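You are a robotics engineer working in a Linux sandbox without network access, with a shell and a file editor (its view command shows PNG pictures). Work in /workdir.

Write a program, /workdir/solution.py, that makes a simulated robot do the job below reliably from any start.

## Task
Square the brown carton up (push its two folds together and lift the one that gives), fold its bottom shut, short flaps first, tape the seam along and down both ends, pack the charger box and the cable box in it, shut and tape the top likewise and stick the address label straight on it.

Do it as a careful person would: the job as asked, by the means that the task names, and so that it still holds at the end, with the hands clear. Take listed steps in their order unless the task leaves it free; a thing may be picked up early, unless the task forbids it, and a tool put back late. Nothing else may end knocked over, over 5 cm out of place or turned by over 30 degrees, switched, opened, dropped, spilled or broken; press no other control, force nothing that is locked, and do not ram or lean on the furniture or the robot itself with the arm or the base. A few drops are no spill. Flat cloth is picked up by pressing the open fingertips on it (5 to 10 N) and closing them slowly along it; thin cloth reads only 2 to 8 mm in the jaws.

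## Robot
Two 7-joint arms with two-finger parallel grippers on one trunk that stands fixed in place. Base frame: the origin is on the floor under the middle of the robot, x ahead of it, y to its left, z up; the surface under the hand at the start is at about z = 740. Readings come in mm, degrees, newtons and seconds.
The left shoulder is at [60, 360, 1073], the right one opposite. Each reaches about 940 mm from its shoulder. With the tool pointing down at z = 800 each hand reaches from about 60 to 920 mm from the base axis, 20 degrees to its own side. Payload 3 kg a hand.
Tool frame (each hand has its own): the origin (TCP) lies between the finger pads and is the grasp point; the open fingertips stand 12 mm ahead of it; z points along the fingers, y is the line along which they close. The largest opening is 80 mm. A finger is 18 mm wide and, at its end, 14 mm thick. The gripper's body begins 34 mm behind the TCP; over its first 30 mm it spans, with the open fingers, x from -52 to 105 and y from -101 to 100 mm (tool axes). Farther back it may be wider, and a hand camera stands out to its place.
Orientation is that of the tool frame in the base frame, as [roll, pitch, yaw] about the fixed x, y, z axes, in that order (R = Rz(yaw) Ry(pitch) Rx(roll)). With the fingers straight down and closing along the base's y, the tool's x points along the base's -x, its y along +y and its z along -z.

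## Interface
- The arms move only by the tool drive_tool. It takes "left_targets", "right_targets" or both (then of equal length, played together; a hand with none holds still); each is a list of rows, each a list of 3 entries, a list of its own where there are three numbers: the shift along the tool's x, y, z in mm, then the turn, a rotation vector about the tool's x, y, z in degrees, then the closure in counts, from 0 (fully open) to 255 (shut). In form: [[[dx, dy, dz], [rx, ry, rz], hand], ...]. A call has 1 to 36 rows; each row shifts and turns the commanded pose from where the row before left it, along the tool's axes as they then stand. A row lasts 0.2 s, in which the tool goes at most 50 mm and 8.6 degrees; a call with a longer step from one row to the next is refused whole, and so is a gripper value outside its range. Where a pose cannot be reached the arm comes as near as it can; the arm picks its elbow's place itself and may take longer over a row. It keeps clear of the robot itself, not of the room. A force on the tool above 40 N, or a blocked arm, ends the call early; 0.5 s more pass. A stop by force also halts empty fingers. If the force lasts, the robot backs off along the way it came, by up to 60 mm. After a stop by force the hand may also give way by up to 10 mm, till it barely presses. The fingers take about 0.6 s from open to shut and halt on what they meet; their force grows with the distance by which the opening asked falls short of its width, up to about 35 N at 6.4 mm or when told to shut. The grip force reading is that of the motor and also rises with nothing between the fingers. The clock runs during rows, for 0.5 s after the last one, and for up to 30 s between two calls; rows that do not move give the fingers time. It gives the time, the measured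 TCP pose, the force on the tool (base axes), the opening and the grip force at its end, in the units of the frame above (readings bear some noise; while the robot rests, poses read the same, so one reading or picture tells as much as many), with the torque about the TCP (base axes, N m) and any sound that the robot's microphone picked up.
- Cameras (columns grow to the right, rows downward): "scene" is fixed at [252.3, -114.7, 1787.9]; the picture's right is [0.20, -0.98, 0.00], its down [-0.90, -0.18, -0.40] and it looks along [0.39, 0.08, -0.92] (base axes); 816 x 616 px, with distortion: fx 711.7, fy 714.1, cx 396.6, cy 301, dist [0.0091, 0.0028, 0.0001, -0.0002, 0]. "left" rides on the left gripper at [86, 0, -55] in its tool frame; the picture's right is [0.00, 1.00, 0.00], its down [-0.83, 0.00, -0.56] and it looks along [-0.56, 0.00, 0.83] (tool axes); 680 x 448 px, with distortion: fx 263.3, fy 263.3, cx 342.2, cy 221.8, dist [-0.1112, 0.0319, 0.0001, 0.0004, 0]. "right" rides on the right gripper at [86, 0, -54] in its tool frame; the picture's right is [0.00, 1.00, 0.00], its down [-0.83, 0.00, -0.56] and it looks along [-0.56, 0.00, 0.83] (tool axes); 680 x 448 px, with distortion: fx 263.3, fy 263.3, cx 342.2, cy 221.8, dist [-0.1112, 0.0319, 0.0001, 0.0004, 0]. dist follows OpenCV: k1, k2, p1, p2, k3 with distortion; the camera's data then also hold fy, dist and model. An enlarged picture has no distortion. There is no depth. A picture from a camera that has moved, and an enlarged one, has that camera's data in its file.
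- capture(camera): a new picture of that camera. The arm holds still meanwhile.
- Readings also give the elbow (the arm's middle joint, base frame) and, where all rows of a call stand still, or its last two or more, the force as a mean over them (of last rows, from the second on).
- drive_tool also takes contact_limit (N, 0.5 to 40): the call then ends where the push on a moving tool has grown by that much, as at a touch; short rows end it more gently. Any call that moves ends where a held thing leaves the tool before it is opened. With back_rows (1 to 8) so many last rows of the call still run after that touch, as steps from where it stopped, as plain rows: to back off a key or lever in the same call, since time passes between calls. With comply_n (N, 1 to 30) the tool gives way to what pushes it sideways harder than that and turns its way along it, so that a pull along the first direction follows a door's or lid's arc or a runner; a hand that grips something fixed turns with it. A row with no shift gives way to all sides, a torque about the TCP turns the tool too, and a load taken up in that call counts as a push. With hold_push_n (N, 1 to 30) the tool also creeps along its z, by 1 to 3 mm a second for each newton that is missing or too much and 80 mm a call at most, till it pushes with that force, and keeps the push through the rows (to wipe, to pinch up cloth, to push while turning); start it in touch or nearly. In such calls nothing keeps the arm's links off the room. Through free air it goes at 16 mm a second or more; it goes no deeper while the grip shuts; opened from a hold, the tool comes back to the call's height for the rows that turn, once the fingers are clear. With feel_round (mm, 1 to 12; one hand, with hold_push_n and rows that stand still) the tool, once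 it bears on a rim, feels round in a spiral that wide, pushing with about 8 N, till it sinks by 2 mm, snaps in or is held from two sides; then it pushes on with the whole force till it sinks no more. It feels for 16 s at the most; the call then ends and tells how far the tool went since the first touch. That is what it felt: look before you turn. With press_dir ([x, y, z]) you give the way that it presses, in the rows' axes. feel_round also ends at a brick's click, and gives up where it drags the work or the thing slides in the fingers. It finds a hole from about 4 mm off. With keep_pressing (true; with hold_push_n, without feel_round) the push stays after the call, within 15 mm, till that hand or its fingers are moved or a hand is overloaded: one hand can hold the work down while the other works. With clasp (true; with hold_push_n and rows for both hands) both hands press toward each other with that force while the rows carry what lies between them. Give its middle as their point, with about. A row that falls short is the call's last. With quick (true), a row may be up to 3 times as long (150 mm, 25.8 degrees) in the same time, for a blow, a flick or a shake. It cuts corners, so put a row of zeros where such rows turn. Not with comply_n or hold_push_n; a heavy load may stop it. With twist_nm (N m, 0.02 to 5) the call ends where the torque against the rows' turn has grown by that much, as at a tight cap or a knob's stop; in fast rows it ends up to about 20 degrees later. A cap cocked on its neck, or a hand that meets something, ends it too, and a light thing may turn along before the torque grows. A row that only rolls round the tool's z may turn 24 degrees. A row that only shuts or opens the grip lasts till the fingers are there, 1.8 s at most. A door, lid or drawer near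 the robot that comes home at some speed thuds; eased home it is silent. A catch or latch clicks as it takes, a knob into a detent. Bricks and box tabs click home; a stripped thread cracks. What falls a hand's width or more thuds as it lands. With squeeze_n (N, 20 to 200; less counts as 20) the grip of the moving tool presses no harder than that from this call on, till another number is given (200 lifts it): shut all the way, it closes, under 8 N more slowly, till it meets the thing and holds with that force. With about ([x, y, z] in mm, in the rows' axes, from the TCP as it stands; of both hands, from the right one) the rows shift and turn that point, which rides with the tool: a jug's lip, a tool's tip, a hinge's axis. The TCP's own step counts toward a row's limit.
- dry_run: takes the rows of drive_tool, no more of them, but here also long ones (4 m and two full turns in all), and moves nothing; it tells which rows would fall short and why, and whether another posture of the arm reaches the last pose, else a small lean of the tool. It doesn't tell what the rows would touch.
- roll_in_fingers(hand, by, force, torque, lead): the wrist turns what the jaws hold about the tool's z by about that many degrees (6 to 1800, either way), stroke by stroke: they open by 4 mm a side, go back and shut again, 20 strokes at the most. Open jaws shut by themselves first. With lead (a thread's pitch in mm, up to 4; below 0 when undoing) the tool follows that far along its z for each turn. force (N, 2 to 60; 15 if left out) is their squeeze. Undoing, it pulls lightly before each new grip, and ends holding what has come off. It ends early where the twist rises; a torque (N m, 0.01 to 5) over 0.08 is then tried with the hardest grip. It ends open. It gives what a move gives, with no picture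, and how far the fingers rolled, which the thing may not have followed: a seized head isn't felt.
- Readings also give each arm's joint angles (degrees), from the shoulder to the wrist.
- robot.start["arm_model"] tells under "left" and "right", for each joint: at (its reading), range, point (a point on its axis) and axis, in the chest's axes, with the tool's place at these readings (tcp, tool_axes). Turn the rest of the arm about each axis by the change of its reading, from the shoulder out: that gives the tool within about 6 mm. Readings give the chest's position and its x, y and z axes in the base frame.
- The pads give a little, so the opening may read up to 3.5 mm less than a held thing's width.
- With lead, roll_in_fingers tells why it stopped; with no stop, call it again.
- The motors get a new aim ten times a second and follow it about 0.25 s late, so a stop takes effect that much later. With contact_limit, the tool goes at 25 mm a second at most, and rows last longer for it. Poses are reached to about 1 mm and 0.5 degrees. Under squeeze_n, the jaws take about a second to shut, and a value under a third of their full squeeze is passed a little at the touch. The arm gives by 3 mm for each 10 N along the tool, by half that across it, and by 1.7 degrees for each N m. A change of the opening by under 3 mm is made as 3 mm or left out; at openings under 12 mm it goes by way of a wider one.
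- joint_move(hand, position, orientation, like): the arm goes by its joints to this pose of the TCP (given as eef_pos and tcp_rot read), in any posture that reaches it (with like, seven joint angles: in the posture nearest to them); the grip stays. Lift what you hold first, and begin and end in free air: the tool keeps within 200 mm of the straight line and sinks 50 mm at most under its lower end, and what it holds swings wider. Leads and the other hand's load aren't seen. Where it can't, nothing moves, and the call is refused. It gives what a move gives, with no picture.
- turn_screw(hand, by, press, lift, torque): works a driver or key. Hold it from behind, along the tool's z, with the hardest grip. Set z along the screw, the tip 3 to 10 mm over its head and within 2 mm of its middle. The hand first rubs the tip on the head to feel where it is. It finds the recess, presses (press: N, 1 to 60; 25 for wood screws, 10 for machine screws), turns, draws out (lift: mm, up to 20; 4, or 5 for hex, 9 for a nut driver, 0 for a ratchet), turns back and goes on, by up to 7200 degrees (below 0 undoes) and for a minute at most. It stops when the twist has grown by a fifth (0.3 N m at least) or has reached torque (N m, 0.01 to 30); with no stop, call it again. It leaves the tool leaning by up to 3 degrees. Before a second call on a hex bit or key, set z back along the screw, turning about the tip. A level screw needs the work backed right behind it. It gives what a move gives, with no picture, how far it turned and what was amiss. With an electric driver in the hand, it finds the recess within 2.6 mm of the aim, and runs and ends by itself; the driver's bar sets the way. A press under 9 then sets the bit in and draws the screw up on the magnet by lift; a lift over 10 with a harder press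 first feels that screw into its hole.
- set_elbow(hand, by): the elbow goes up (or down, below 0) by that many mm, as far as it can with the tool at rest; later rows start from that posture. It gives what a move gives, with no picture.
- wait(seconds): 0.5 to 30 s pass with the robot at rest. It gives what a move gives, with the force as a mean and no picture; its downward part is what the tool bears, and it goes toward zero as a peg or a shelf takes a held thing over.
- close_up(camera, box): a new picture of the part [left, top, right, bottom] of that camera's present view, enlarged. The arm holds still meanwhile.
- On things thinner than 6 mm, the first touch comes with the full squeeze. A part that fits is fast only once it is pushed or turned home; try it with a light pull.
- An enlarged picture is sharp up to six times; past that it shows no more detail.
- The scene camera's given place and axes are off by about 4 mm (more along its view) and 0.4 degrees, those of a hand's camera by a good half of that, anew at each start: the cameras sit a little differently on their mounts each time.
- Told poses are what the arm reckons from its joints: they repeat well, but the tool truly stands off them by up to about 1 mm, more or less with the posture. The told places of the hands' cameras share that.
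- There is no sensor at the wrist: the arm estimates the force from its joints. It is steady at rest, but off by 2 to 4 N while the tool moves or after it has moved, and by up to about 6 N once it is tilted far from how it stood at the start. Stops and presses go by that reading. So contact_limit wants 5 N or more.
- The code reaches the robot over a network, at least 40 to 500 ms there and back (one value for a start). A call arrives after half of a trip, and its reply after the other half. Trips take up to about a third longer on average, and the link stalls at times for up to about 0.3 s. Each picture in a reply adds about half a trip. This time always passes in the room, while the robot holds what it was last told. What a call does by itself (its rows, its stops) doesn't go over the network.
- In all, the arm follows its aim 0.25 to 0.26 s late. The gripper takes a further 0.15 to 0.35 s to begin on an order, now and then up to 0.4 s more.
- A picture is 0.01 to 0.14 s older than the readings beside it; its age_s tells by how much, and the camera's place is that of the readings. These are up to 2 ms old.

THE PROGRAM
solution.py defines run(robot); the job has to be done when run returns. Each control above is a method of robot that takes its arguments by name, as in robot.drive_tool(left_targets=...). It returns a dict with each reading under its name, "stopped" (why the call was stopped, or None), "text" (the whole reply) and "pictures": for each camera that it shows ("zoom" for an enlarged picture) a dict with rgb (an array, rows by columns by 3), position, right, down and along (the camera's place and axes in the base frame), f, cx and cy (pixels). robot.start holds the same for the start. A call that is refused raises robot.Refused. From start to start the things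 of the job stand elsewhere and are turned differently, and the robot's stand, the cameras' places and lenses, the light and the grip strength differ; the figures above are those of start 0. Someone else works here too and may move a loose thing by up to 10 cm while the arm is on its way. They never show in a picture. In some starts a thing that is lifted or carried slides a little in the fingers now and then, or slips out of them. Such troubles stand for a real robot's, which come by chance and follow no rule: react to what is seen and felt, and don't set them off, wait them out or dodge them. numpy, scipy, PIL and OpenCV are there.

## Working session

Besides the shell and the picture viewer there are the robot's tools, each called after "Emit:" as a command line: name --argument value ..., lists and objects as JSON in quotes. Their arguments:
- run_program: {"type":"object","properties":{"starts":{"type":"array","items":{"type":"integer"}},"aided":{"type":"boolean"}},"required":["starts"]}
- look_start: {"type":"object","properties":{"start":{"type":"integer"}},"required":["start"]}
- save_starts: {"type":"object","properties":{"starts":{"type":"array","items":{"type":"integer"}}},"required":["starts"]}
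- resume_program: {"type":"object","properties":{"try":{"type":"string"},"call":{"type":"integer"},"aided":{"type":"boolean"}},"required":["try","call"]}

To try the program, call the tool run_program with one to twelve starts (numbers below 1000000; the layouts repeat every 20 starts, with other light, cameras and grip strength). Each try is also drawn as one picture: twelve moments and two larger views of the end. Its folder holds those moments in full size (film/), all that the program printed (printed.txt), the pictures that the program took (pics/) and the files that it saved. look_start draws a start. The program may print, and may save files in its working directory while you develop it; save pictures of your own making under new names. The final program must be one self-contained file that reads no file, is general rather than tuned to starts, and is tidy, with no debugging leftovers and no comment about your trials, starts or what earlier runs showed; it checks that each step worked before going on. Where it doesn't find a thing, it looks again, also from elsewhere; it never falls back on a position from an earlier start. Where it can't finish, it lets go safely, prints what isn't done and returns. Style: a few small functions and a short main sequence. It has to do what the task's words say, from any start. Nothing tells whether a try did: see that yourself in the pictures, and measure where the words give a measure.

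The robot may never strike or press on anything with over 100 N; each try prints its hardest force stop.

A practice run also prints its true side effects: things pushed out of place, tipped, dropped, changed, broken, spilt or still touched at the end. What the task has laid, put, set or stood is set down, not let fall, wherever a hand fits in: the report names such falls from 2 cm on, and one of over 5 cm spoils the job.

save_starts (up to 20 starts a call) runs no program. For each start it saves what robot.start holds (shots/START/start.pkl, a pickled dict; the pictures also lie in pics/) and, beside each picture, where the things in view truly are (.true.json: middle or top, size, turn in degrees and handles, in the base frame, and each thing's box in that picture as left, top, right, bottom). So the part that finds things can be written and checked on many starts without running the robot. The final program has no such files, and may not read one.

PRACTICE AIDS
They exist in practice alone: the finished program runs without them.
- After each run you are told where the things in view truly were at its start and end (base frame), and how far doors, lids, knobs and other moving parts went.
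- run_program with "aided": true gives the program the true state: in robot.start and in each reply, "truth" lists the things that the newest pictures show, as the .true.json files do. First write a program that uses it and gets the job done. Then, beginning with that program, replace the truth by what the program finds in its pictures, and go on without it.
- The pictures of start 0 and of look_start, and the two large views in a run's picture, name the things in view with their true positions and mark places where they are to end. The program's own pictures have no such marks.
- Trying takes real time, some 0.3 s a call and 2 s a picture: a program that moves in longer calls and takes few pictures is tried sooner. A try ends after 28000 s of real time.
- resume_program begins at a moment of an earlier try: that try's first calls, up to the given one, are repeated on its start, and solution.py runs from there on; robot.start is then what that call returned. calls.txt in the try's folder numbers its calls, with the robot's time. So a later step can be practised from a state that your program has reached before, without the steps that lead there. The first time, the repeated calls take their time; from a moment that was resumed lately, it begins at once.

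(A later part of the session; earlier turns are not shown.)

```bash
cd /workdir/dev; cat p/1_base.py
```

```text
"""Squares up, tapes, packs, shuts and labels the brown carton.

Lengths are in mm, angles in degrees, forces in N, all in the base frame.
A pose is a pair (position of the TCP, rotation matrix of the tool).
"""
import itertools

import cv2
import numpy as np
from scipy.optimize import minimize
from scipy.spatial.transform import Rotation

X, Y, Z = np.eye(3)
HANDS = {'left': 1, 'right': -1}
TABLE = 740.0
DOWN = np.diag([-1.0, 1.0, -1.0])
HOME = {'left': np.array([430.0, 330.0, 1120.0]), 'right': np.array([430.0, -380.0, 1120.0])}
EASY_POSTURE = [0, -30, 0, 145, 0, 65, 0]

# The carton: half its inner length and width, its card, its flaps, and how far the
# hinges of the long and the short flaps lie from the middle of the walls.
HALF_LENGTH, HALF_WIDTH, CARD, FLAP = 100.0, 70.0, 3.0, 71.0
LONG_HINGE, SHORT_HINGE = 50.5, 47.0
BOTTOM_UP, TOP_UP = LONG_HINGE + FLAP - 0.7, LONG_HINGE + CARD  # height of the walls' middle
BOXES = {'charger': (85.0, 52.0, 36.0), 'cable': (100.0, 48.0, 26.0)}
GUN_GRIP, GUN_NOSE = (-44.0, -16.0, 27.0), (147.0, -61.0, 0.0)  # in the frame of the lying gun
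CAMERA = np.array([86.0, 0.0, -55.0])  # in the tool frame
ROLLER, ROLLER_RADIUS = np.array([-186.0, -35.5, 0.0]), 11.0  # in the tool frame
LABEL_LENGTH, LABEL_WIDTH, LABEL_TAB, FEEDER_HEIGHT = 114.0, 76.0, 37.0, 75.0


class Hitch(Exception):
    """A step did not go as it should."""


# ---------------------------------------------------------------- geometry

def sin(angle):
    return np.sin(np.radians(angle))


def cos(angle):
    return np.cos(np.radians(angle))


def wrap(angle, period=360):
    return (angle + period / 2) % period - period / 2


def heading(angle):
    return np.array([cos(angle), sin(angle), 0.0])


def spin(axis, angle):
    return Rotation.from_rotvec(np.asarray(axis) * angle, degrees=True).as_matrix()


def turn_between(start, end):
    return Rotation.from_matrix(start.T @ end).as_rotvec(degrees=True)


def tool_pose(point, fingers, camera, at=(0, 0, 0)):
    """The pose with the tool's z and x along the given ways and its point `at` on `point`."""
    side = np.cross(fingers, camera)
    side /= np.linalg.norm(side)
    axes = np.column_stack([np.cross(side, fingers), side, fingers])
    return point - axes @ at, axes


def shifted(pose, by):
    return pose[0] + by, pose[1]


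def reach(hand, point):
    """How far a point lies from a shoulder, seen from above."""
    return np.hypot(point[0] - 60, point[1] - 360 * HANDS[hand])


def lean_and_roll(hand, axes):
    """Splits a tool's turn from DOWN into a lean and a roll (camera inward is positive)."""
    across = np.cross(-Z, axes[:, 2])
    size = np.linalg.norm(across)
    lean = across / max(size, 1e-9) * np.degrees(np.arctan2(size, -axes[2, 2]))
    camera = spin(lean, -1) @ axes[:, 0]
    return lean, np.degrees(np.arctan2(-HANDS[hand] * camera[1], -camera[0]))


class Place:
    """Where a thing stands on the table: u is its long way, v points to the left of that."""

    def __init__(self, x, y, yaw, *shape):
        self.x, self.y, self.yaw, self.shape = x, y, yaw, shape
        self.u, self.v = heading(yaw), heading(yaw + 90)

    def at(self, along=0.0, across=0.0, up=0.0):
        return np.array([self.x, self.y, TABLE + up]) + along * self.u + across * self.v

    def distance(self, other):
        return np.hypot(self.x - other.x, self.y - other.y)

    def shaped(self, *shape):
        return Place(self.x, self.y, self.yaw, *shape)

    def facing(self, yaw):
        """The same place of a thing with like ends, with u the way that is nearer to yaw."""
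        return Place(self.x, self.y, yaw + wrap(self.yaw - yaw, 180), *self.shape)


# Where the work is done: in easy reach of both arms, in front of the things at the back.
FLAT_STATION = Place(468, -110, -103)
FLAP_STATION = Place(505, -40, 80)
TAPE_STATION = Place(530, -30, -8)
LABEL_STATION = Place(490, -130, 0)
GUN_STATION = Place(545, -410, 0)
PARKING = (Place(420, 262, 180), Place(545, 262, 180))
HOLD = -55.0  # where along the seam the left hand holds the flaps down
ASIDE = 20.0  # how far to the side of the seam the label's middle goes


# ---------------------------------------------------------------- arms

class Arms:
    """Drives both hands along poses and keeps the last readings."""

    def __init__(self, robot):
        self.robot, self.reply, self.heard = robot, robot.start, ''
        self.aim = {hand: self.pose(hand) for hand in HANDS}
        self.gap = {hand: 80.0 for hand in HANDS}
        self.camera_offset = {hand: np.zeros(3) for hand in HANDS}

    def pose(self, hand):
        axes = Rotation.from_euler('xyz', self.reply[hand + '_tcp_rot'], degrees=True)
        return np.array(self.reply[hand + '_eef_pos']), axes.as_matrix()

    def opening(self, hand):
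        return self.reply[hand + '_opening']

    def move(self, step=45.0, turn=8.0, rest=0, gap=None, touch=None, **paths):
        """Goes through a pose or a list of poses for each hand named, the hands in step."""
        paths = {hand: [self.aim[hand]] + (path if isinstance(path, list) else [path])
                 for hand, path in paths.items()}
        rows = {hand: [] for hand in paths}
        for leg in range(1, max(map(len, paths.values()))):
            ends = {hand: (path + path[-1:] * leg)[leg - 1:leg + 1] for hand, path in paths.items()}
            count = int(np.ceil(max(max(np.linalg.norm(b[0] - a[0]) / step,
                                        np.linalg.norm(turn_between(a[1], b[1])) / turn, 0.5)
                                    for a, b in ends.values())))
            for hand, (a, b) in ends.items():
                rows[hand] += [(a[0] + (b[0] - a[0]) * part, a[1] @ spin(turn_between(a[1], b[1]), part))
                               for part in np.arange(1, count + 1) / count]
        for hand in rows:
            rows[hand] += rows[hand][-1:] * rest
            self.gap[hand] = self.gap[hand] if gap is None else gap
        self.heard = ''
        for first in range(0, len(rows[hand]), 36):
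            if self.drive({hand: poses[first:first + 36] for hand, poses in rows.items()}, touch):
                return True
        return False

    def drive(self, rows, touch):
        """One call of drive_tool. Tells whether it ended at the touch asked for."""
        order = {} if touch is None else {'contact_limit': touch}
        for hand, poses in rows.items():
            closure = int(round(255 * (1 - self.gap[hand] / 80)))
            order[hand + '_targets'] = [
                [(a[1].T @ (b[0] - a[0])).tolist(), turn_between(a[1], b[1]).tolist(), closure]
                for a, b in zip([self.aim[hand]] + poses, poses)]
        self.reply = self.robot.drive_tool(**order)
        self.aim.update({hand: poses[-1] for hand, poses in rows.items()})
        lines = self.reply['text'].split('\n')
        self.heard += ' '.join(line for line in lines if line.startswith('heard'))
        if self.reply['stopped']:
            self.aim = {hand: self.pose(hand) for hand in HANDS}
            if touch is None or 'contact' not in self.reply['stopped']:
                raise Hitch(self.reply['stopped'])
            return True
        for hand in rows:
            if any(line.startswith(hand) and 'short by' in line for line in lines):
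                wanted, self.aim[hand] = self.aim[hand], self.pose(hand)
                if (np.linalg.norm(wanted[0] - self.aim[hand][0]) > 12
                        or np.linalg.norm(turn_between(wanted[1], self.aim[hand][1])) > 10):
                    raise Hitch(f'the {hand} hand cannot reach')
        return False

    def fly(self, gap=None, step=45.0, **goals):
        """Goes through free air, each wrist rolling the way round that its joint allows."""
        ends, count = {}, 1
        for hand, (point, axes) in goals.items():
            lean, roll = lean_and_roll(hand, self.aim[hand][1])
            joint = self.reply[hand + '_joint angles'][6]
            start = np.r_[self.aim[hand][0], lean, joint + wrap(roll - joint)]
            lean, roll = lean_and_roll(hand, axes)
            way = np.r_[point, lean, wrap(roll + 55) - 55] - start
            ends[hand] = start, way
            count = max(count, np.linalg.norm(way[:3]) / step, np.linalg.norm(way[3:]) / 7.9)
        parts = np.linspace(0, 1, int(np.ceil(count)) + 1)[1:, None]
        self.move(gap=gap, **{
            hand: [(s[:3], spin(s[3:6], 1) @ spin(Z, HANDS[hand] * s[6]) @ DOWN) for s in start + parts * way]
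            for hand, (start, way) in ends.items()})

    def both(self, pairs, **how):
        """Moves through a list of (left pose, right pose)."""
        return self.move(left=[pair[0] for pair in pairs], right=[pair[1] for pair in pairs], **how)

    def jaws(self, hand, gap):
        self.move(gap=gap, rest=4, **{hand: self.aim[hand]})

    def home(self, *hands):
        """Draws the hands back, and unwinds an arm whose joints have crept far from their middles."""
        self.fly(**{hand: (HOME[hand], DOWN) for hand in hands or HANDS})
        for hand in hands or HANDS:
            if np.abs(np.subtract(self.reply[hand + '_joint angles'], EASY_POSTURE)).max() > 50:
                self.reply = self.robot.joint_move(hand=hand, position=HOME[hand].tolist(),
                                                   orientation=[180, 0, 180], like=EASY_POSTURE)
                self.aim[hand] = HOME[hand], DOWN
```

```bash
cd /workdir/dev; cat p/2_see.py
```

```text
# ---------------------------------------------------------------- seeing

FINGER_ROW = 282  # below this row a hand's camera sees its own fingers
# For each kind of thing: its colour, the height to aim at, the distance and slant to look from.
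KINDS = {'flat': ('card', 8, 470, 19), 'tube': ('card', 90, 470, 36), 'open': ('card', 50, 440, 19),
         'shut': ('card', 40, 400, 19), 'gun': ('red', 40, 340, 19), 'label': ('white', 75, 240, 19),
         'charger': ('blue', 25, 280, 19), 'cable': ('orange', 20, 280, 19)}


def block(along, across, up):
    return np.array(list(itertools.product(along, across, up)), float)


def outline(kind, shape, middle):
    """The convex parts of a thing, each as its corners (along, across, up)."""
    length, width, span = HALF_LENGTH + CARD, HALF_WIDTH + CARD, LONG_HINGE + FLAP
    if kind == 'flat':
        return [block((-170, 170), (-span + 1, span - 1), (0, 8))]
    if kind == 'tube':
        base = block((-length, length), (-span + 1, span - 1), [0])
        return [np.r_[base, base + [2 * HALF_WIDTH * cos(shape[0]), 0, 2 * width * sin(shape[0])]]]
    if kind == 'shut':
        return [block((-length, length), (-width, width), (0, middle + TOP_UP))]
    if kind == 'open':
        parts = [block((-length, length), (-width, width), (0, middle + SHORT_HINGE))]
        for angle, out, half, side, up in ((shape[0], Y, HALF_WIDTH, X * (HALF_LENGTH - CARD), LONG_HINGE),
                                           (shape[1], X, HALF_LENGTH, Y * (HALF_WIDTH - CARD), SHORT_HINGE)):
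            parts += [np.array([on_flap(way * half + (middle + up) * Z + end * side, way, angle, radius, off)
                                for end, radius, off in block((-1, 1), (0, FLAP), (0, CARD))])
                      for way in (out, -out)]
        return parts
    if kind == 'gun':
        ring = np.array([heading(angle) for angle in range(0, 360, 15)])
        handle = ring[:, [2, 0, 1]] * [0, 12, 19] + [0, -16, 29]
        return [np.r_[handle - 152 * X, handle - 26 * X], 35.5 * ring + [36, 8.5, 53]]
    if kind == 'label':
        return [block((-LABEL_LENGTH / 2, LABEL_LENGTH / 2), (-LABEL_WIDTH / 2, LABEL_WIDTH / 2),
                      [middle or FEEDER_HEIGHT])]
    length, width, height = BOXES[kind]
    return [block((-length / 2, length / 2), (-width / 2, width / 2), (middle, middle + height))]


class View:
    """A picture from a hand's camera, freed of distortion, with its colours told from the table's."""

    def __init__(self, picture, offset=0.0):
        self.lens = np.array([[picture['f'], 0, picture['cx']], [0, picture['fy'], picture['cy']], [0, 0, 1]])
        self.eye = picture['position'] + offset
        self.axes = np.column_stack([picture['right'], picture['down'], picture['along']])
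        rgb = cv2.undistort(picture['rgb'], self.lens, picture['dist'])[:FINGER_ROW]
        r, g, b = cv2.split(np.log(cv2.GaussianBlur(rgb.astype(np.float32), (0, 0), 0.7) + 4))
        table = b - r >= min(0.2, np.percentile(b - r, 90))
        red, blue, light = (tone - np.median(tone[table]) for tone in (r - g, b - g, g))
        self.light = light
        self.masks = {'card': (blue < -0.42) & (red < 0.76),
                      'red': (red > 0.62) & (red + 0.8 * blue > 0.42),
                      'orange': (red > 0.6) & (red + 0.8 * blue < 0.42),
                      'blue': blue - red > 0.3,
                      'white': (light > 0.3) & (blue < -0.08) & (blue > -0.4)}

    def pixels(self, points):
        seen = (points - self.eye) @ self.axes @ self.lens.T
        return seen[..., :2] / np.maximum(seen[..., 2:], 1)

    def point(self, pixel, up):
        ray = self.axes @ np.linalg.solve(self.lens, [*pixel, 1])
        return self.eye + ray * (TABLE + up - self.eye[2]) / ray[2]

    def draw(self, place, parts):
        canvas = np.zeros(self.light.shape, np.uint8)
        for part in parts:
            corners = self.pixels(place.at() + part @ np.array([place.u, place.v, Z]))
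            hull = cv2.convexHull(np.round(16 * corners).astype(np.int32))
            cv2.fillConvexPoly(canvas, hull, 255, cv2.LINE_AA, 4)
        return canvas

    def blobs(self, colour):
        """The largest patches of a colour, their holes filled."""
        mask = self.masks[colour].astype(np.uint8)
        solid = cv2.morphologyEx(mask, cv2.MORPH_OPEN, np.ones((3, 3)))
        mask = cv2.morphologyEx(mask & cv2.dilate(solid, np.ones((11, 11))) if colour in ('blue', 'orange') else
                                cv2.dilate(solid, cv2.getStructuringElement(cv2.MORPH_CROSS, (3, 3))) if colour == 'card' else solid,
                                cv2.MORPH_CLOSE, np.ones((5, 5)))
        contours = [contour for contour in cv2.findContours(mask, cv2.RETR_EXTERNAL, cv2.CHAIN_APPROX_SIMPLE)[0]
                    if cv2.contourArea(contour) > 150]
        contours = sorted(contours, key=cv2.contourArea, reverse=True)[:6]
        if colour in ('blue', 'orange', 'white'):
            contours = [cv2.convexHull(contour) for contour in contours]
        groups = [contours[:2]] if colour == 'red' and contours else [[contour] for contour in contours]
        return [cv2.drawContours(np.zeros_like(mask), group, -1, 255, cv2.FILLED) for group in groups]

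    def find(self, kind, guess=Place(0, 0, 0), middle=0.0):
        """The place where the thing's outline best covers a patch of its colour, or None."""
        colour, up = KINDS[kind][:2]

        def drawn(numbers):
            return self.draw(Place(*numbers), outline(kind, numbers[3:], middle))

        def misfit(numbers, blob):
            difference = cv2.blur(cv2.subtract(drawn(numbers), blob, dtype=cv2.CV_32F), (7, 7))
            return cv2.norm(difference, cv2.NORM_L2SQR) / cv2.norm(blob, cv2.NORM_L2SQR)

        def centre(image):
            sums = cv2.moments(image)
            return self.point(np.array([sums['m10'], sums['m01']]) / max(sums['m00'], 1), up + middle)[:2]

        def refined(numbers, blob):
            for size in (20, 6, 2):
                simplex = numbers + size * np.eye(len(numbers) + 1, len(numbers))
                numbers = minimize(misfit, numbers, (blob,), 'Nelder-Mead', options={
                    'initial_simplex': simplex, 'xatol': size / 20, 'fatol': 1, 'maxfev': 200}).x
            return misfit(numbers, blob), tuple(numbers)

        fits = []
        for blob in self.blobs(colour):
            spot = centre(blob)
            starts = [np.r_[2 * spot - centre(drawn([*spot, yaw, *guess.shape])), yaw, guess.shape]
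                      for yaw in guess.yaw + np.arange(0, 360, 15)]
            costs = [misfit(start, blob) for start in starts]
            fits += [refined(starts[i], blob) for i in {0, np.argmin(costs)} if costs[i] < 0.8]
        self.misfit, numbers = min(fits, default=(1, ()))
        if self.misfit > 0.1:
            return None
        return self.by_slits(Place(*numbers)) if kind == 'flat' else Place(*numbers)

    def by_slits(self, flat):
        """Turns the flat carton's u to the fold that gives: the dark slits between the flaps lie off the other way."""
        def light(slit):
            points = block(np.arange(-8, 9) + slit, np.r_[-112:-58:3, 60:114:3], [8]) @ [flat.u, flat.v, Z]
            spots = self.pixels(flat.at() + points).astype(np.float32).reshape(17, -1, 2)
            return cv2.remap(self.light, spots, None, cv2.INTER_LINEAR, borderMode=cv2.BORDER_REPLICATE).mean(axis=1)

        return Place(flat.x, flat.y, flat.yaw + (0 if np.ptp(light(-30)) > np.ptp(light(30)) else 180))


def view_pose(hand, point, distance, slant=19, side=0):
    """A pose from which the hand's camera sees the point: from the robot, or turned to its own side."""
    lean = max(slant - 19, np.interp(reach(hand, point), [620, 820], [0, 18]))
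    ahead = heading(-HANDS[hand] * side)
    eye = point + distance * (Z * cos(lean + 19) - ahead * sin(lean + 19))
    return tool_pose(eye, ahead * sin(lean) - Z * cos(lean), -ahead, CAMERA)


def snap(arms, hand):
    picture = arms.robot.capture(camera=hand)['pictures'][hand]
    return View(picture, arms.pose(hand)[1] @ arms.camera_offset[hand])


def look(arms, hand, kind, guess, middle=0.0, farther=0.0, side=0):
    _, up, distance, slant = KINDS[kind]
    arms.fly(**{hand: view_pose(hand, guess.at(up=up + middle), distance + farther, slant, side)})
    return snap(arms, hand).find(kind, guess, middle)


def locate(arms, hand, kind, guess, middle=0.0):
    """Finds a thing from close above; if it is not where it was, looks from farther off and from the side."""
    wider = [(guess, 100, 0), (guess, 100, 70), (Place(600, 200 * HANDS[hand], 0, *guess.shape), 150, 0)]
    for _ in range(4):
        found = look(arms, hand, kind, guess, middle)
        if found and found.distance(guess) < 45:
            return found if kind in ('flat', 'gun') else found.facing(guess.yaw)
        while wider and not found:
            spot, farther, side = wider.pop(0)
            found = look(arms, hand, kind, spot, middle, farther, side)
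        if not found:
            break
        guess = found.facing(guess.yaw)
    raise Hitch(f'no {kind} thing is to be seen')


def survey(arms):
    """Finds all five things roughly, with both hands' cameras."""
    seen = {}
    for x, left, right in ((640, 110, -400), (740, 220, -300), (520, 30, -480)):
        arms.fly(left=view_pose('left', np.array([x, left, TABLE]), 540),
                 right=view_pose('right', np.array([x, right, TABLE]), 540))
        views = {hand: snap(arms, hand) for hand in HANDS}
        for kind in ('flat', 'gun', 'label', 'charger', 'cable'):
            for hand in ('right', 'left') if kind in ('flat', 'gun') else HANDS:
                seen[kind] = seen.get(kind) or views[hand].find(kind)
        if all(seen.values()):
            arms.home('right')
            seen['carton'], seen['label'] = seen.pop('flat'), seen['label'].facing(0)
            return seen
    raise Hitch('not found: ' + ', '.join(kind for kind in seen if not seen[kind]))


def calibrate(arms, hand, flat):
    """Learns how the camera sits on its mount: its error turns with the hand, the carton stays."""
    places, turns = [], []
    for side in (100, 0):
        places.append(look(arms, hand, 'flat', flat, side=side))
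        turns.append(arms.pose(hand)[1][:2, :2])
    if all(places):
        offset = np.linalg.solve(turns[0] - turns[1], (places[1].at() - places[0].at())[:2])
        if np.linalg.norm(offset) < 10:
            arms.camera_offset[hand][:2] += offset


def handle_angle(arms):
    """How far the held gun's handle has swung up toward the camera, judged by how wide it looks."""
    picture = arms.robot.capture(camera='right')['pictures']['right']
    band = picture['rgb'][70:90].astype(float)
    width = max((band[..., 0] > 1.5 * band[..., 1:].max(axis=2)).sum(axis=1).mean(), 1)
    return np.degrees(np.arctan(0.64 - 0.29 * picture['f'] / width))
```

```bash
cd /workdir/dev; cat p/3_steps.py
```

```text
# ---------------------------------------------------------------- the two small boxes

def pick_box(arms, hand, box, size, offset, pitch):
    """Takes a box by its top edges, `offset` along it, and lifts it. The camera is on its u side."""
    length, width, height = size
    grasp = tool_pose(box.at(offset, 0, height - (6 if pitch == 0 else -1)),
                      box.u * sin(pitch) - Z * cos(pitch), box.u)
    arms.fly(gap=min(80, width + 24), **{hand: shifted(grasp, 110 * Z)})
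    arms.move(step=20, **{hand: [shifted(grasp, 25 * Z), grasp]})
    arms.jaws(hand, 0)
    if abs(arms.opening(hand) - width) > 6:
        raise Hitch('the box is not in the jaws')
    arms.move(step=25, **{hand: shifted(grasp, 130 * Z)})
    return grasp


def grasp_room(box, offset, label):
    """How far the hand's body and camera would stay from the label feeder at this grasp."""
    points = [box.at(offset + side, across) for side in (-19, 19) for across in (-101, -60, 60, 101)]
    points += [box.at(offset + 107), box.at(offset - 52)]
    local = np.array([[(p - label.at(14)) @ label.u, (p - label.at(14)) @ label.v] for p in points])
    return (np.abs(local) - [72, 60]).max(axis=1).min()


def park_box(arms, name, seen, spot):
    hand = 'left' if reach('left', seen[name].at()) < 780 else 'right'
    if hand == 'right':
        arms.fly(left=(HOME['left'] + 260 * Y, DOWN))
    box = locate(arms, hand, name, seen[name])
    options = [(Place(box.x, box.y, box.yaw + flip), offset)
               for flip in (0, 180) for offset in (0, -15, 15, -30, 30)]
    box, offset = max(options, key=lambda o: min(grasp_room(*o, seen['label']), 25)
                      - abs(o[1]) / 10 - 12 * o[0].u[0])
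    grasp = pick_box(arms, hand, box, BOXES[name], offset, 0)
    rest = tool_pose(spot.at(offset, 0, grasp[0][2] - TABLE + 0.5), -Z, spot.u)
    arms.fly(**{hand: shifted(rest, 130 * Z)})
    arms.move(step=25, **{hand: [shifted(rest, 15 * Z), shifted(rest, 7 * Z), rest]})
    arms.jaws(hand, min(80, BOXES[name][1] + 20))
    arms.move(**{hand: shifted(rest, 130 * Z)})
    seen[name] = spot
    if hand == 'right':
        arms.home(hand)


def clear_the_middle(arms, seen):
    """Parks both boxes at the left, first the one whose spot is freer."""
    names = list(BOXES)
    first, spot = max(((i, j) for i in (0, 1) for j in (0, 1)),
                      key=lambda o: seen[names[1 - o[0]]].distance(PARKING[o[1]]))
    attempt(arms, park_box, names[first], seen, PARKING[spot])
    attempt(arms, park_box, names[1 - first], seen, PARKING[1 - spot])
    arms.home('left')


def pack_box(arms, seen, name, below):
    """Lays a box crosswise in the carton, on what is `below` mm high there.

    The hand's body stays above the rim, so a box that has to go deeper is held by one
    end, slanting, and is let go when its other end is down.
    """
    carton = seen['carton'] = locate(arms, 'left', 'open', seen['carton'], TOP_UP)
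    box = locate(arms, 'left', name, seen[name]).facing(180)
    length, width, height = BOXES[name]
    floor = TOP_UP - SHORT_HINGE + CARD / 2 + below
    level = max(floor + height + 2, TOP_UP + SHORT_HINGE - 33)
    lever = length - 10 if below == 0 else length / 2 + 22
    slant = next(a for a in range(40) if lever * sin(a) + (height + 2) * cos(a) >= level - floor - 0.01)
    pick_box(arms, 'left', box, BOXES[name], length / 2 - lever, slant + 6)
    rest = tool_pose(carton.at(0, -10, level), carton.v * sin(6) - Z * cos(6), carton.v)
    arms.move(left=shifted(arms.aim['left'], 130 * Z))
    arms.fly(left=shifted(rest, 200 * Z))
    arms.move(left=[shifted(rest, 40 * Z), shifted(rest, 20 * Z), shifted(rest, 8 * Z), rest], step=25, rest=1)
    arms.jaws('left', width + 14)
    arms.move(left=shifted(rest, 170 * Z), step=30)


# ---------------------------------------------------------------- squaring and turning the carton

def drag(arms, place, goal, height):
    """Slides the carton over the table under the right hand's open fingertips."""
    turn = wrap(goal.yaw - place.yaw)
    camera = 255 + wrap(place.yaw + 90 + turn / 2 - 255, 180) - turn / 2
    start = tool_pose(place.at(up=height + 6), -Z, heading(camera))
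    middle = shifted(start, goal.at() - place.at())
    end = middle[0], spin(Z, turn) @ middle[1]
    arms.fly(right=shifted(start, 100 * Z), gap=80)
    arms.move(right=[shifted(start, 16 * Z), shifted(start, 8 * Z), start], step=30)
    arms.move(right=[middle, end], step=15, turn=4, rest=1)
    arms.move(right=shifted(end, 100 * Z))


def bring_flat_carton(arms, seen):
    for _ in range(4):
        flat = seen['carton'] = locate(arms, 'right', 'flat', seen['carton'])
        if flat.distance(FLAT_STATION) < 15 and abs(wrap(flat.yaw - FLAT_STATION.yaw)) < 5:
            return flat
        drag(arms, flat, FLAT_STATION, 12)
    raise Hitch('the flat carton does not follow the fingers')


def check_cameras(arms, seen):
    flat = bring_flat_carton(arms, seen)
    arms.home('right')
    calibrate(arms, 'left', flat)
    arms.home('left')
    calibrate(arms, 'right', flat)


def square_up(arms, seen):
    """Pushes the two folds together and lifts the right one, far past square, so that it stays."""
    flat = bring_flat_carton(arms, seen)
    u, left_fold, hinge, edge = flat.u, flat.at(-170), flat.at(30, up=CARD), (-9, 0, 12)

    def stop(push, up=0.0, tilt=3.0):
        return tool_pose(left_fold + u * push + Z * (up + 0.9 + 18 * sin(tilt)), u * sin(tilt) - Z * cos(tilt), -u, edge)

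    def lift(angle, push):
        fold = hinge + (2 * HALF_WIDTH - push) * (u * cos(angle) + Z * sin(angle))
        return tool_pose(fold + Z * np.interp(angle, [2, 12], [0.8, 0]), -Z, u, edge)

    def opened(angle):
        """The left hand leans back from the rising wall, and then gives way to it."""
        return (stop(np.interp(angle, [8, 25, 45, 78, 100, 112], [11, 3, 4, 2, -38, -170]),
                     np.interp(angle, [82, 95, 112], [0, 40, 100]), np.interp(angle, [25, 45], [3, 30])),
                lift(angle, np.interp(angle, [8, 25, 45, 65, 80, 100, 125], [11, 6, 4, 3.5, 5, 5, 2])))

    arms.fly(left=stop(-12, 120), right=shifted(lift(2, -12), 120 * Z), gap=50)
    arms.both([(stop(-12), lift(2, -12))], step=25, rest=1)
    arms.both([(stop(11), lift(2, 11))], step=3, rest=1)
    angles = np.interp(np.arange(1, 41), [0, 8, 16, 24, 32, 40], [2, 16, 45, 80, 110, 133])
    for k in range(0, 40, 3): arms.both([opened(angle) for angle in angles[k:k + 3]])
    arms.robot.wait(seconds=8)
    arms.move(right=[lift(angle, np.interp(angle, [90, 120], [-4, 0])) for angle in np.linspace(130, 78, 14)])
    arms.both([(stop(-170, 260), shifted(arms.aim['right'], 70 * u + 110 * Z))])
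    arms.home('left')
    front = flat.at(-70)
    tube = seen['carton'] = locate(arms, 'right', 'tube', Place(front[0], front[1], flat.yaw, 90))
    if abs(tube.shape[0] - 90) > 15:
        raise Hitch('the carton does not stay square')


def tip_over(arms, start, end, axis, half, outline, rolls, leans, skew=0.0):
    """Clasps the carton between the fingertips of both hands and turns it about `axis`.

    The clasp goes from `start` to above `end`. `outline` holds the carton's corners as seen
    from the clasp; `rolls` and `leans` are the hands' first and last roll and lean.
    """
    def clasp(point, part, gap):
        turn = spin(axis, part * (rolls[1] - rolls[0]))
        lean = np.interp(part, [0, 1], leans)
        turn = turn @ spin(np.cross(axis, Z), skew)
        camera = turn @ spin(axis, rolls[0]) @ Z
        return [tool_pose(point + side * axis * (half + gap + 9 * abs(sin(lean))),
                          -side * turn @ axis * cos(lean) - camera * sin(lean), camera, (0, 0, 12))
                for side in (1, -1)]

    def carried(part, lift):
        point = start + (end - start) * part
        point[2] = TABLE + lift - min((spin(axis, part * (rolls[1] - rolls[0])) @ c)[2] for c in outline)
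        return point

    left, right = clasp(start + 130 * Z, 0, 60)
    arms.fly(left=left, right=right, gap=50)
    arms.both([clasp(start, 0, 40), clasp(start, 0, 12)], step=30)
    arms.both([clasp(start, 0, -6)], step=4, rest=1)
    arms.both([clasp(carried(part, 8), part, -6) for part in np.linspace(0, 1, 1 + abs(rolls[1] - rolls[0]) // 5)])
    arms.both([clasp(carried(1, -1), 1, -6)], step=4, rest=1)
    arms.both([clasp(carried(1, -1), 1, 12)], step=6)
    arms.both([clasp(carried(1, 20), 1, 60), clasp(carried(1, 170), 1, 90)])
    arms.home()


def stand_bottom_up(arms, seen):
    tube = seen['carton']
    skew = 90 - tube.shape[0]
    grip = tube.at(97 * sin(skew) / cos(skew), -15, 100)
    outline = [tube.v * (along + 15) + Z * (up - 100) for along in (-122, 122) for up in (0, 143)]
    end = FLAP_STATION.at() + tube.v * 28
    end += tube.u * ((grip - end) @ tube.u)
    tip_over(arms, grip, end, -tube.u, HALF_LENGTH + CARD, outline, (-30, 60), (15, 15), skew)
    middle = end - tube.v * 28
    seen['carton'] = locate(arms, 'left', 'open', Place(middle[0], middle[1], tube.yaw + 180, 0, 0), BOTTOM_UP)


def turn_over(arms, seen):
    carton = seen['carton'] = locate(arms, 'left', 'shut', seen['carton'].shaped(), BOTTOM_UP)
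    outline = [carton.u * along + Z * (up - 105) for along in (-103, 103) for up in (0, BOTTOM_UP + TOP_UP)]
    tip_over(arms, carton.at(up=105), carton.at(), carton.v, HALF_WIDTH + CARD, outline, (-180, 0), (-15, 15))
    seen['carton'] = locate(arms, 'left', 'open', Place(carton.x, carton.y, carton.yaw, 0, 0), TOP_UP)


# ---------------------------------------------------------------- flaps

def on_flap(hinge, out, angle, radius, off=0.0):
    """A point `off` outside a flap's inner face; the flap's angle is 0 upright and 90 shut."""
    return hinge + radius * (Z * cos(angle) - out * sin(angle)) + off * (out * cos(angle) + Z * sin(angle))


def fingertip(point, out, tilt, edge):
    """The pose of a hand that leans outward by `tilt`, with an edge of its fingertips on `point`."""
    return tool_pose(point, -out * sin(tilt) - Z * cos(tilt), out * cos(tilt) - Z * sin(tilt), (edge, 0, 12))


def hinges(carton, middle, long):
    """For the left hand and the right: the middle of its flap's hinge, and the way out from there."""
    out, half, up = (carton.v, HALF_WIDTH, LONG_HINGE) if long else (carton.u, HALF_LENGTH, SHORT_HINGE)
    return [(carton.at(up=middle + up) + side * half * out, side * out) for side in (1, -1)]


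def spread_flaps(arms, seen, middle, long):
    """Bends two opposite flaps outward, so that they stay out of the way."""
    carton, far = seen['carton'], -95 if long else -60

    def pair(angle, radius, tilt, off):
        return [fingertip(on_flap(hinge, out, angle, radius, off), out, tilt, 9)
                for hinge, out in hinges(carton, middle, long)]

    left, right = pair(0, 150, 35, 40)
    arms.fly(left=left, right=right, gap=0)
    arms.both([pair(0, 100, 35, -15), pair(0, 50, 35, -22)], step=30)
    arms.both([pair(angle, 50, np.interp(angle, [-90, -20], [5, 35]), np.interp(angle, [-30, 0], [0, -15]))
               for angle in np.linspace(0, far, 9)[1:]] + [pair(far + 35, 60, 5, -5), pair(-30, 170, 5, 0)])
    arms.home()
    expected = carton.shaped(far / 2, 0) if long else carton.shaped(carton.shape[0], far / 2)
    carton = seen['carton'] = locate(arms, 'left', 'open', expected, middle)
    if carton.shape[0 if long else 1] > far / 4:
        raise Hitch('the flaps do not stay open')


def fold_short_flaps(arms, seen, middle):
    """Folds the short flaps in, far past shut, so that they stay shut."""
    carton = seen['carton'] = locate(arms, 'left', 'open', seen['carton'], middle)
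    first = min(carton.shape[1], 0) - 12

    def pair(angle, lift=0.0):
        def point(hinge, out):
            if angle < 0:
                return on_flap(hinge, out, angle, FLAP, CARD) - 20 * Z
            return on_flap(hinge, out, angle, np.interp(angle, [80, 100], [50, 32]), CARD)
        return [fingertip(point(hinge, out) + lift * Z, out, np.interp(angle, [90, 140], [10, 0]),
                          np.interp(angle, [75, 85], [-9, 9])) for hinge, out in hinges(carton, middle, False)]

    left, right = pair(first, 90)
    arms.fly(left=left, right=right, gap=0)
    arms.both([pair(first)], step=30)
    arms.both([pair(angle) for angle in np.r_[np.arange(first + 9, 165, 9.3), 168]], rest=13)
    arms.both([pair(150), pair(120), pair(90, 5), pair(30, 90)])
    arms.home()


def swing(arms, seen, middle, goal):
    """Pinches a spread long flap with the right hand and slides the carton round to `goal`."""
    carton = locate(arms, 'left', 'open', seen['carton'], middle)
    arms.home('left')
    hinge, out = hinges(carton, middle, True)[1]
    point = on_flap(hinge, out, carton.shape[0], 54, CARD / 2)
    up = on_flap(0, out, carton.shape[0], 1)
    grasp = tool_pose(point, -up, -carton.u)
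    arms.fly(right=tool_pose(point + 120 * Z, -Z, -carton.u), gap=50)
    arms.move(right=[shifted(grasp, 30 * up + 8 * Z), grasp], step=25)
    arms.jaws('right', 0)
    if not 1 < arms.opening('right') < 7:
        raise Hitch('the flap is not in the jaws')
    turn = wrap(goal.yaw - carton.yaw)
    arms.move(rest=1, right=[(carton.at(up=1) + (goal.at() - carton.at()) * part
                              + spin(Z, turn * part) @ (point - carton.at()), spin(Z, turn * part) @ grasp[1])
                             for part in np.linspace(0, 1, 14)[1:]])
    arms.jaws('right', 50)
    point, axes = arms.aim['right']
    arms.move(right=(point - 30 * axes[:, 2] + 8 * Z, axes))
    arms.fly(right=tool_pose(point + 120 * Z, -Z, axes[:, 0]))
    arms.home('right')
    seen['carton'] = locate(arms, 'left', 'open', Place(goal.x, goal.y, goal.yaw, *carton.shape), middle)
    if abs(wrap(seen['carton'].yaw - goal.yaw)) > 8 or seen['carton'].distance(goal) > 25:
        raise Hitch('the carton did not follow the hand')


def on_top(carton, middle, along, across, up, side=1):
    """The pose of a fingertip on the shut flaps, the hand leaning far out to its side."""
    return fingertip(carton.at(along, across, middle + TOP_UP + up), side * carton.v, 55, 9)


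def fold_long_flaps(arms, seen, middle):
    """Shuts the long flaps and leaves the left hand pressing on the seam."""
    carton = seen['carton']
    first = carton.shape[0] - 12

    def pair(angle, gap=0.0, lift=0.0):
        poses = []
        for (hinge, out), last in zip(hinges(carton, middle, True), (48, 34)):
            hinge = hinge + HOLD * carton.u
            point = (on_flap(hinge, out, angle, FLAP, CARD) - 20 * Z if angle < 0 else
                     on_flap(hinge, out, angle, np.interp(angle, [0, 40, 90], [51, 49, last]), CARD))
            poses.append(fingertip(point + gap * out + lift * Z, out, np.interp(angle, [0, 80], [0, 55]),
                                   np.interp(angle, [40, 65], [-9, 9])))
        return poses

    left, right = pair(first, 15, 100)
    arms.fly(left=left, right=right, gap=0)
    arms.both([pair(first, 15)], step=30)
    arms.both([pair(angle) for angle in np.linspace(first, 92, 16)])
    arms.move(left=[on_top(carton, middle, HOLD, across, up) for across, up in ((22, 2), (-6, 2), (-6, -8))],
              right=on_top(carton, middle, HOLD, -36, -3, -1), step=8, rest=1)
    arms.move(right=[on_top(carton, middle, HOLD, -50, 20, -1), on_top(carton, middle, HOLD, -140, 130, -1)])
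    arms.home('right')


# ---------------------------------------------------------------- tape

def gun_grasp(gun, up=0.0):
    return tool_pose(gun.at(*GUN_GRIP) + up * Z, -Z, -gun.u)


def gun_rising(angle):
    """The hand's pose as the gun stands up on its nose: held level, it would sag in the jaws."""
    nose, turn = GUN_STATION.at(*GUN_NOSE), spin(heading(GUN_STATION.yaw + 25), angle)
    point, axes = gun_grasp(GUN_STATION, 2)
    return nose + turn @ (point - nose), turn @ axes


def pick_gun(arms, seen):
    gun = seen['gun'] = locate(arms, 'right', 'gun', seen['gun'])
    arms.fly(right=gun_grasp(gun, 90), gap=70)
    arms.move(right=[gun_grasp(gun, 40), gun_grasp(gun)], step=15)
    arms.jaws('right', 0)
    if abs(arms.opening('right') - 22) > 4:
        raise Hitch('the tape gun is not in the jaws')
    arms.level = handle_angle(arms)
    arms.move(right=[gun_grasp(gun, 2), gun_grasp(GUN_STATION, 2)], step=20, turn=5)
    arms.move(right=[gun_rising(angle) for angle in range(5, 71, 5)] + [shifted(gun_rising(70), 120 * Z)], step=25)
    log('sag', handle_angle(arms) - arms.level)


def put_gun_down(arms, place):
    arms.move(right=shifted(gun_rising(70), 120 * Z), step=35, turn=6)
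    arms.move(right=[shifted(gun_rising(70), 25 * Z), shifted(gun_rising(66), 8 * Z)]
              + [gun_rising(angle) for angle in range(60, -1, -5)], step=25)
    arms.move(right=[gun_grasp(place, 2), gun_grasp(place)], step=20, turn=5)
    arms.jaws('right', 70)
    arms.move(right=gun_grasp(place, 150))
    arms.home('right')


def roller_pose(carton, top, along, down, face, tilt, gap=0.0, wind=0.0):
    """The hand's pose that sets the gun's roller `gap` off the carton.

    `face` is the angle of the surface's normal: 0 on the far wall, 90 on top, 180 on the
    near wall. `tilt` is the angle from the way of travel along the top up to the gun's handle.
    Turning the hand on by `wind` pries the jaws apart, which presses the roller on like a spring.
    """
    normal = carton.u * cos(face) + Z * sin(face)
    roller = carton.at(along, 0, top - down) + normal * (ROLLER_RADIUS + gap)
    point, axes = tool_pose(roller, carton.v, Z * sin(tilt) - carton.u * cos(tilt), ROLLER)
    return point, spin(carton.v, wind) @ axes


def lay_tape(arms, carton, middle):
    """Rolls one strip up the far wall, along the seam and down the near wall, and cuts it."""
    top, end, drop = middle + TOP_UP - 0.5, HALF_LENGTH + CARD, 48
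    FAR, UP, NEAR = 120, 92, 33
    wind = np.interp(arms.reply['right_grip_force'], [22, 36], [28, 12])
    def roll(tag, *poses, step=10):
        arms.move(right=[roller_pose(carton, top, *pose) for pose in poses], step=step, turn=6, rest=2)
        r = arms.reply
        log(tag, f"T{np.dot(r['right_torque'], carton.v):.1f} F{np.dot(r['right_force'], carton.u):.0f},{r['right_force'][2]:.0f} o{r['right_opening']:.1f} L{np.dot(r['left_force'], carton.u):.0f},{r['left_force'][2]:.0f}", arms.heard[6:])
        return r['right_force'][2]
    arms.move(right=shifted(roller_pose(carton, top, end, -70, 0, FAR, 20), -170 * carton.v), step=35, turn=6)
    roll('in', (end, -70, 0, FAR, 20), (end, drop, 0, FAR, 18), step=30)
    log('sag', handle_angle(arms) - arms.level)
    for gap, wind in ((-2, 0), (-4, 0), (-6, 0), (-2, 4), (-2, 10), (-2, 18), (-2, 28)):
        roll(f'wind {gap} {wind}', (end, drop, 0, FAR, gap, wind), step=6)
        heard = arms.heard
        roll('up', (end, drop - 12, 0, FAR, gap, wind), step=6)
        if 'rip' in heard + arms.heard: break
    wind = 10
    roll('up', (end, 14, 0, FAR, -2, wind), step=6)
    roll('unw', (end, 14, 0, FAR, 0, 0), (end, 10, 0, FAR, 6, 0))
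    free = roll('hop', (end, 0, 45, 110, 12), (end - 12, 0, 90, UP, 14))
    gap = 2
    for _ in range(4):
        push = roll('land', (end - 12, 0, 90, UP, gap), step=4) - free
        if push > 10: break
        gap -= min(3, 0.25 * (14 - push))
    log('gap', gap)
    roll('top', (HOLD + 103, 0, 90, UP, gap))
    arms.move(step=15, left=[on_top(carton, middle, *spot) for spot in
                             ((HOLD, -6, 15), (HOLD, 50, 15), (-10, 52, 12), (-10, 52, -9))])
    roll('top', (-20, 0, 90, UP, gap))
    roll('top', (8 - end, 0, 90, UP, gap))
    roll('turn', *[(8 - end, 0, 90, tilt, gap + 2) for tilt in np.linspace(UP, NEAR, 11)])
    roll('hop', (-end, 0, 100, NEAR, 4), (-end, 0, 135, NEAR, 10), (-end, 24, 180, NEAR, 8))
    roll('touch', (-end, 24, 180, NEAR, -2), step=6)
    roll('wind', (-end, 24, 180, NEAR, -2, -wind))
    roll('down', (-end, drop, 180, NEAR, -2, -wind), step=6)
    roll('cut', (-end, drop, 180, 55, -2, -wind))
    roll('unw', (-end, drop, 180, 55, 0, 0))
    roll('off', (-end, drop, 180, 55, 20), (-end, -60, 180, 70, 45), step=25)
    log('sag', handle_angle(arms) - arms.level)
    arms.move(right=shifted(roller_pose(carton, top, 30, -50, 90, 90), -130 * carton.v), step=35, turn=6)


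def tape_seam(arms, seen, middle):
    carton = seen['carton']
    sound = lay_tape(arms, carton, middle)
    arms.move(left=[on_top(carton, middle, -10, 60, 30), on_top(carton, middle, -10, 160, 150)])
    put_gun_down(arms, seen['gun'])
    arms.home('left')


# ---------------------------------------------------------------- label

def pick_label(arms, seen):
    """Pinches the end that stands out from the feeder, bending it up about its crease."""
    label = seen['label'] = locate(arms, 'left', 'label', seen['label'])
    fingers = label.u * cos(40) - Z * sin(40)
    crease = label.at(LABEL_TAB - LABEL_LENGTH / 2, 0, FEEDER_HEIGHT + 1)
    grasp = tool_pose(crease - 32 * fingers, fingers, label.v)
    back = shifted(grasp, -25 * label.u)
    arms.fly(left=shifted(back, 130 * Z), gap=66)
    arms.move(left=shifted(back, 30 * Z))
    arms.move(left=[back, grasp], step=10)
    arms.jaws('left', 0)
    arms.move(left=[shifted(grasp, 25 * Z - 15 * label.u), shifted(grasp, 170 * Z - 50 * label.u)], step=15)


def stick_label(arms, seen):
    """Lays the label along the seam while the right hand holds the carton, and presses it down."""
    carton = seen['carton'] = locate(arms, 'right', 'shut', seen['carton'].shaped(), TOP_UP)
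    top = 2 * TOP_UP
    if carton.distance(LABEL_STATION) > 25:
        drag(arms, carton, LABEL_STATION, top + 2)
        carton = seen['carton'] = locate(arms, 'right', 'shut', LABEL_STATION, TOP_UP)
    arms.fly(right=on_top(carton, TOP_UP, 70, -70, 90, -1), gap=0)
    arms.move(right=[on_top(carton, TOP_UP, 70, -55, up, -1) for up in (15, 5, -4)], step=25)
    pick_label(arms, seen)

    def lay(along, up, slope):
        fingers = carton.u * cos(slope) - Z * sin(slope)
        return tool_pose(carton.at(along - LABEL_LENGTH / 2, ASIDE, top + up) - 32 * fingers, fingers, carton.v)

    arms.fly(left=lay(66, 130, 42), step=30)
    arms.move(left=lay(66, 70, 42), step=20, rest=2)
    arms.move(left=[lay(64, 55, 44), lay(48, 30, 55), lay(38, 0, 62)], step=5, rest=2)
    arms.jaws('left', 14)
    arms.move(left=[lay(14, 3, 62), lay(0, 3, 62)], step=4)
    arms.move(left=lay(0, 60, 62))
    arms.move(right=[on_top(carton, TOP_UP, 70, -60, 25, -1), on_top(carton, TOP_UP, 70, -170, 150, -1)])

    def press(along, up):
        return tool_pose(carton.at(along, ASIDE, top + up), -Z, -carton.u, (0, 0, 12))

    arms.fly(left=press(45, 40), gap=36)
    arms.move(left=[press(along, up) for along in (45, 22, 0, -22, -45) for up in (10, 1, -3.5, -3.5, 10)], step=12)
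    arms.move(left=press(-45, 150))
    arms.home()
```

```bash
cd /workdir/dev; cat p/4_main.py p/5_dev.py p/6_peek.py build.sh res.sh lg.sh ed.py
```

```text
def attempt(arms, step, *details):
    return step(arms, *details)


JOB = [
    ('clearing the middle of the table', clear_the_middle),
    ('setting up the cameras', check_cameras),
    ('squaring the carton', square_up),
    ('standing it bottom up', stand_bottom_up),
    ('opening the long bottom flaps', spread_flaps, BOTTOM_UP, True),
    ('folding the short bottom flaps', fold_short_flaps, BOTTOM_UP),
    ('turning it for the tape', swing, BOTTOM_UP, TAPE_STATION),
    ('folding the long bottom flaps', fold_long_flaps, BOTTOM_UP),
    ('taking the tape gun', pick_gun),
    ('taping the bottom', tape_seam, BOTTOM_UP),
    ('turning the carton over', turn_over),
    ('opening the long top flaps', spread_flaps, TOP_UP, True),
    ('turning it for packing', swing, TOP_UP, FLAP_STATION),
    ('opening the short top flaps', spread_flaps, TOP_UP, False),
    ('packing the charger box', pack_box, 'charger', 0),
    ('packing the cable box', pack_box, 'cable', BOXES['charger'][2]),
    ('folding the short top flaps', fold_short_flaps, TOP_UP),
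    ('turning it for the tape again', swing, TOP_UP, TAPE_STATION),
    ('folding the long top flaps', fold_long_flaps, TOP_UP),
    ('taking the tape gun again', pick_gun),
    ('taping the top', tape_seam, TOP_UP),
    ('sticking the label on', stick_label)]


def run(robot):
    arms = Arms(robot)
    seen = survey(arms)
    for _, step, *details in JOB:
        attempt(arms, step, seen, *details)


# ---- DEV
import pickle, sys, traceback
_look, _snap, _attempt = look, snap, attempt
def snap(arms, hand):
    r = arms.robot.capture(camera=hand); picture = r['pictures'][hand]
    arms.shot = dict(pic=picture, offset=arms.pose(hand)[1] @ arms.camera_offset[hand], truth=r.get('truth'))
    return View(picture, arms.shot['offset'])
def look(arms, hand, kind, guess, middle=0.0, farther=0.0, side=0):
    _, up, distance, slant = KINDS[kind]
    arms.fly(**{hand: view_pose(hand, guess.at(up=up + middle), distance + farther, slant, side)})
    v = snap(arms, hand); p = v.find(kind, guess, middle); n = arms.robot._n - 1 + BASE
    pickle.dump(dict(arms.shot, kind=kind, shape=guess.shape, yaw=guess.yaw, middle=middle, found=p and (p.x, p.y, p.yaw, *p.shape)), open(f'look_{n:03d}.pkl', 'wb'))
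    log(f"#{n} t{arms.reply['clock']:.0f} {hand[0]} {kind}", 'NONE' if not p else ','.join(f'{a:.0f}' for a in (p.x, p.y, wrap(p.yaw), *p.shape)), f'({100 * v.misfit:.1f})')
    return p
_cal = calibrate
def calibrate(arms, hand, flat):
    _cal(arms, hand, flat); log('cal', hand, arms.camera_offset[hand].round(1))
LOG = open('log.txt', 'w')
def log(*a): print(*a, file=LOG, flush=True)
_drive = Arms.drive
def drive(self, rows, touch):
    try:
        return _drive(self, rows, touch)
    finally:
        f = [s for s in traceback.extract_stack() if s.name not in ('drive', 'move', 'both', 'fly', 'jaws', 'home', 'roll')][-1]
        r = self.reply
        print(f"#{self.robot._n - 1 + BASE} t{r['clock']:.0f} {f.name}:{f.lineno}", *[f"{h[0].upper()}{np.round(r[h + '_eef_pos']).astype(int).tolist()} F{np.round(r[h + '_force']).astype(int).tolist()} T{np.round(r[h + '_torque'], 1).tolist()} o{r[h + '_opening']:.1f} g{r[h + '_grip_force']:.0f} q{np.round(r[h + '_joint angles']).astype(int).tolist()}".replace(', ', ',') for h in rows],
              *[l for l in r['text'].split('\n') if l.startswith(('heard', 'stopped')) or 'short by' in l], file=LOG, flush=True)
Arms.drive = drive
BASE, STATE, STOP = 0, None, 99
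def run(robot):
    arms = Arms(robot)
    if STATE:
        import base64
        first, seen, aim, arms.gap, arms.camera_offset, extra = pickle.loads(base64.b64decode(STATE))
        seen = {k: Place(*v) for k, v in seen.items()}; arms.aim.update(aim); arms.__dict__.update(extra)
    else:
        first, seen = 0, survey(arms)
    for i, (name, step, *details) in list(enumerate(JOB))[first:STOP + 1]:
        n = robot._n - 1 + BASE
        extra = {k: v for k, v in arms.__dict__.items() if k in ('load',)}
        pickle.dump((i, {k: (p.x, p.y, p.yaw, *p.shape) for k, p in seen.items()}, arms.aim, arms.gap, arms.camera_offset, extra), open(f'state_{n:03d}.pkl', 'wb'))
        print(f'== {i} {name} @{n}', file=LOG)
        if i == STOP: break
        try:
            attempt(arms, step, seen, *details)
        except Hitch as e:
            print('HITCH', [f'{s.name}:{s.lineno}' for s in traceback.extract_tb(e.__traceback__)][2:5], e); return
def peek(arms, seen, middle, top=False):
    c=seen['carton']
    tgt=c.at(-103,0,middle+30); arms.fly(left=view_pose('left',tgt,200,50)); arms.robot.close_up(camera='left',box=[220,60,460,240])
    tgt=c.at(103,0,middle+20)
    arms.fly(left=tool_pose(tgt+c.u*110+Z*210,-Z,X,CAMERA)); arms.robot.close_up(camera='left',box=[220,90,460,270])
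    if top:
        arms.fly(left=view_pose('left',c.at(up=middle+53),260)); arms.robot.close_up(camera='left',box=[180,20,500,280])
    arms.home('left')
JOB.append(('peek', peek, TOP_UP, True))
JOB.insert(10, ('peek', peek, BOTTOM_UP, True))
#!/bin/bash
# build.sh [main file] [dev file]
cd /workdir/dev/p
cat 5_dev.py 6_peek.py > 7_all.py
cat 1_base.py 2_see.py 3_steps.py ${1:-4_main.py} ${2-7_all.py} > /workdir/solution.py
python -m py_compile /workdir/solution.py && wc -l /workdir/solution.py
#!/bin/bash
# res.sh TRYNUMBER CALL [STOP]
/workdir/dev/build.sh
f=$(ls /workdir/runs/$1*/state_$(printf %03d $2).pkl)
echo "BASE, STOP, STATE = $2, ${3:-99}, '$(base64 -w0 $f)'" >> /workdir/solution.py
#!/bin/bash
sed -E 's/ T\[[^]]*\]//g; s/ o[0-9.]+ g[0-9]+//g; s/ q\[[^]]*\]//g' "$@"
B,T,S,M,V=['/workdir/dev/p/'+f for f in ('1_base.py','2_truth.py','3_steps.py','4_main.py','2_see.py')]
def sub(f,a,b,n=1):
    s=open(f).read(); assert a in s,(f,a); assert n==0 or s.count(a)==1,('many',a); open(f,'w').write(s.replace(a,b))
def func(f,name,new):
    import re
    s=open(f).read(); m=re.search(r'^def '+name+r'\(.*?(?=^\S|\Z)',s.replace('def '+name+'(','def '+name+'(',1),re.S|re.M) if 0 else None
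    i=s.index('\ndef '+name+'(')+1; j=i+1
    while True:
        j=s.find('\n',j)+1
        if j==0 or j>=len(s): j=len(s); break
        if s[j] not in ' \n': break
    open(f,'w').write(s[:i]+(new.strip('\n')+'\n\n\n' if new.strip() else '')+s[j:])
```

```bash
cd /workdir; ls runs | tail -30; ls runs/049_start3 | head -30; ls runs/049_start3/pics | tail; cat runs/049_start3/printed.txt | tail -30; ls start0/pics; ls dev/../pics 2>/dev/null | head -50; nproc
```

```text
029_start9
030_start9
031_start9
032_start9
033_start9
034_start18
035_start18
036_start18
037_start18
038_start18
039_start9
040_start9
041_start9
042_start9
043_start9
044_start9
045_start0
045_start1
045_start2
046_start1
047_start1
048_start1
049_start1
049_start3
049_start4
050_start1
051_start1
052_start4
053_start4
054_start4
calls.txt
film
film.png
log.txt
look_006.pkl
look_016.pkl
look_027.pkl
look_033.pkl
look_035.pkl
look_038.pkl
look_040.pkl
look_043.pkl
look_045.pkl
look_047.pkl
look_058.pkl
look_068.pkl
look_075.pkl
look_077.pkl
look_084.pkl
look_095.pkl
look_103.pkl
look_145.pkl
look_156.pkl
look_162.pkl
look_164.pkl
look_175.pkl
look_181.pkl
look_183.pkl
look_185.pkl
look_196.pkl
324_right.json
324_right.png
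329_left.json
329_left.png
349_zoom.json
349_zoom.png
351_zoom.json
351_zoom.png
353_zoom.json
353_zoom.png
000_left.json
000_left.png
000_right.json
000_right.png
000_scene.json
000_scene.png
all_scene.png
col.png
lay.png
m.png
2
```

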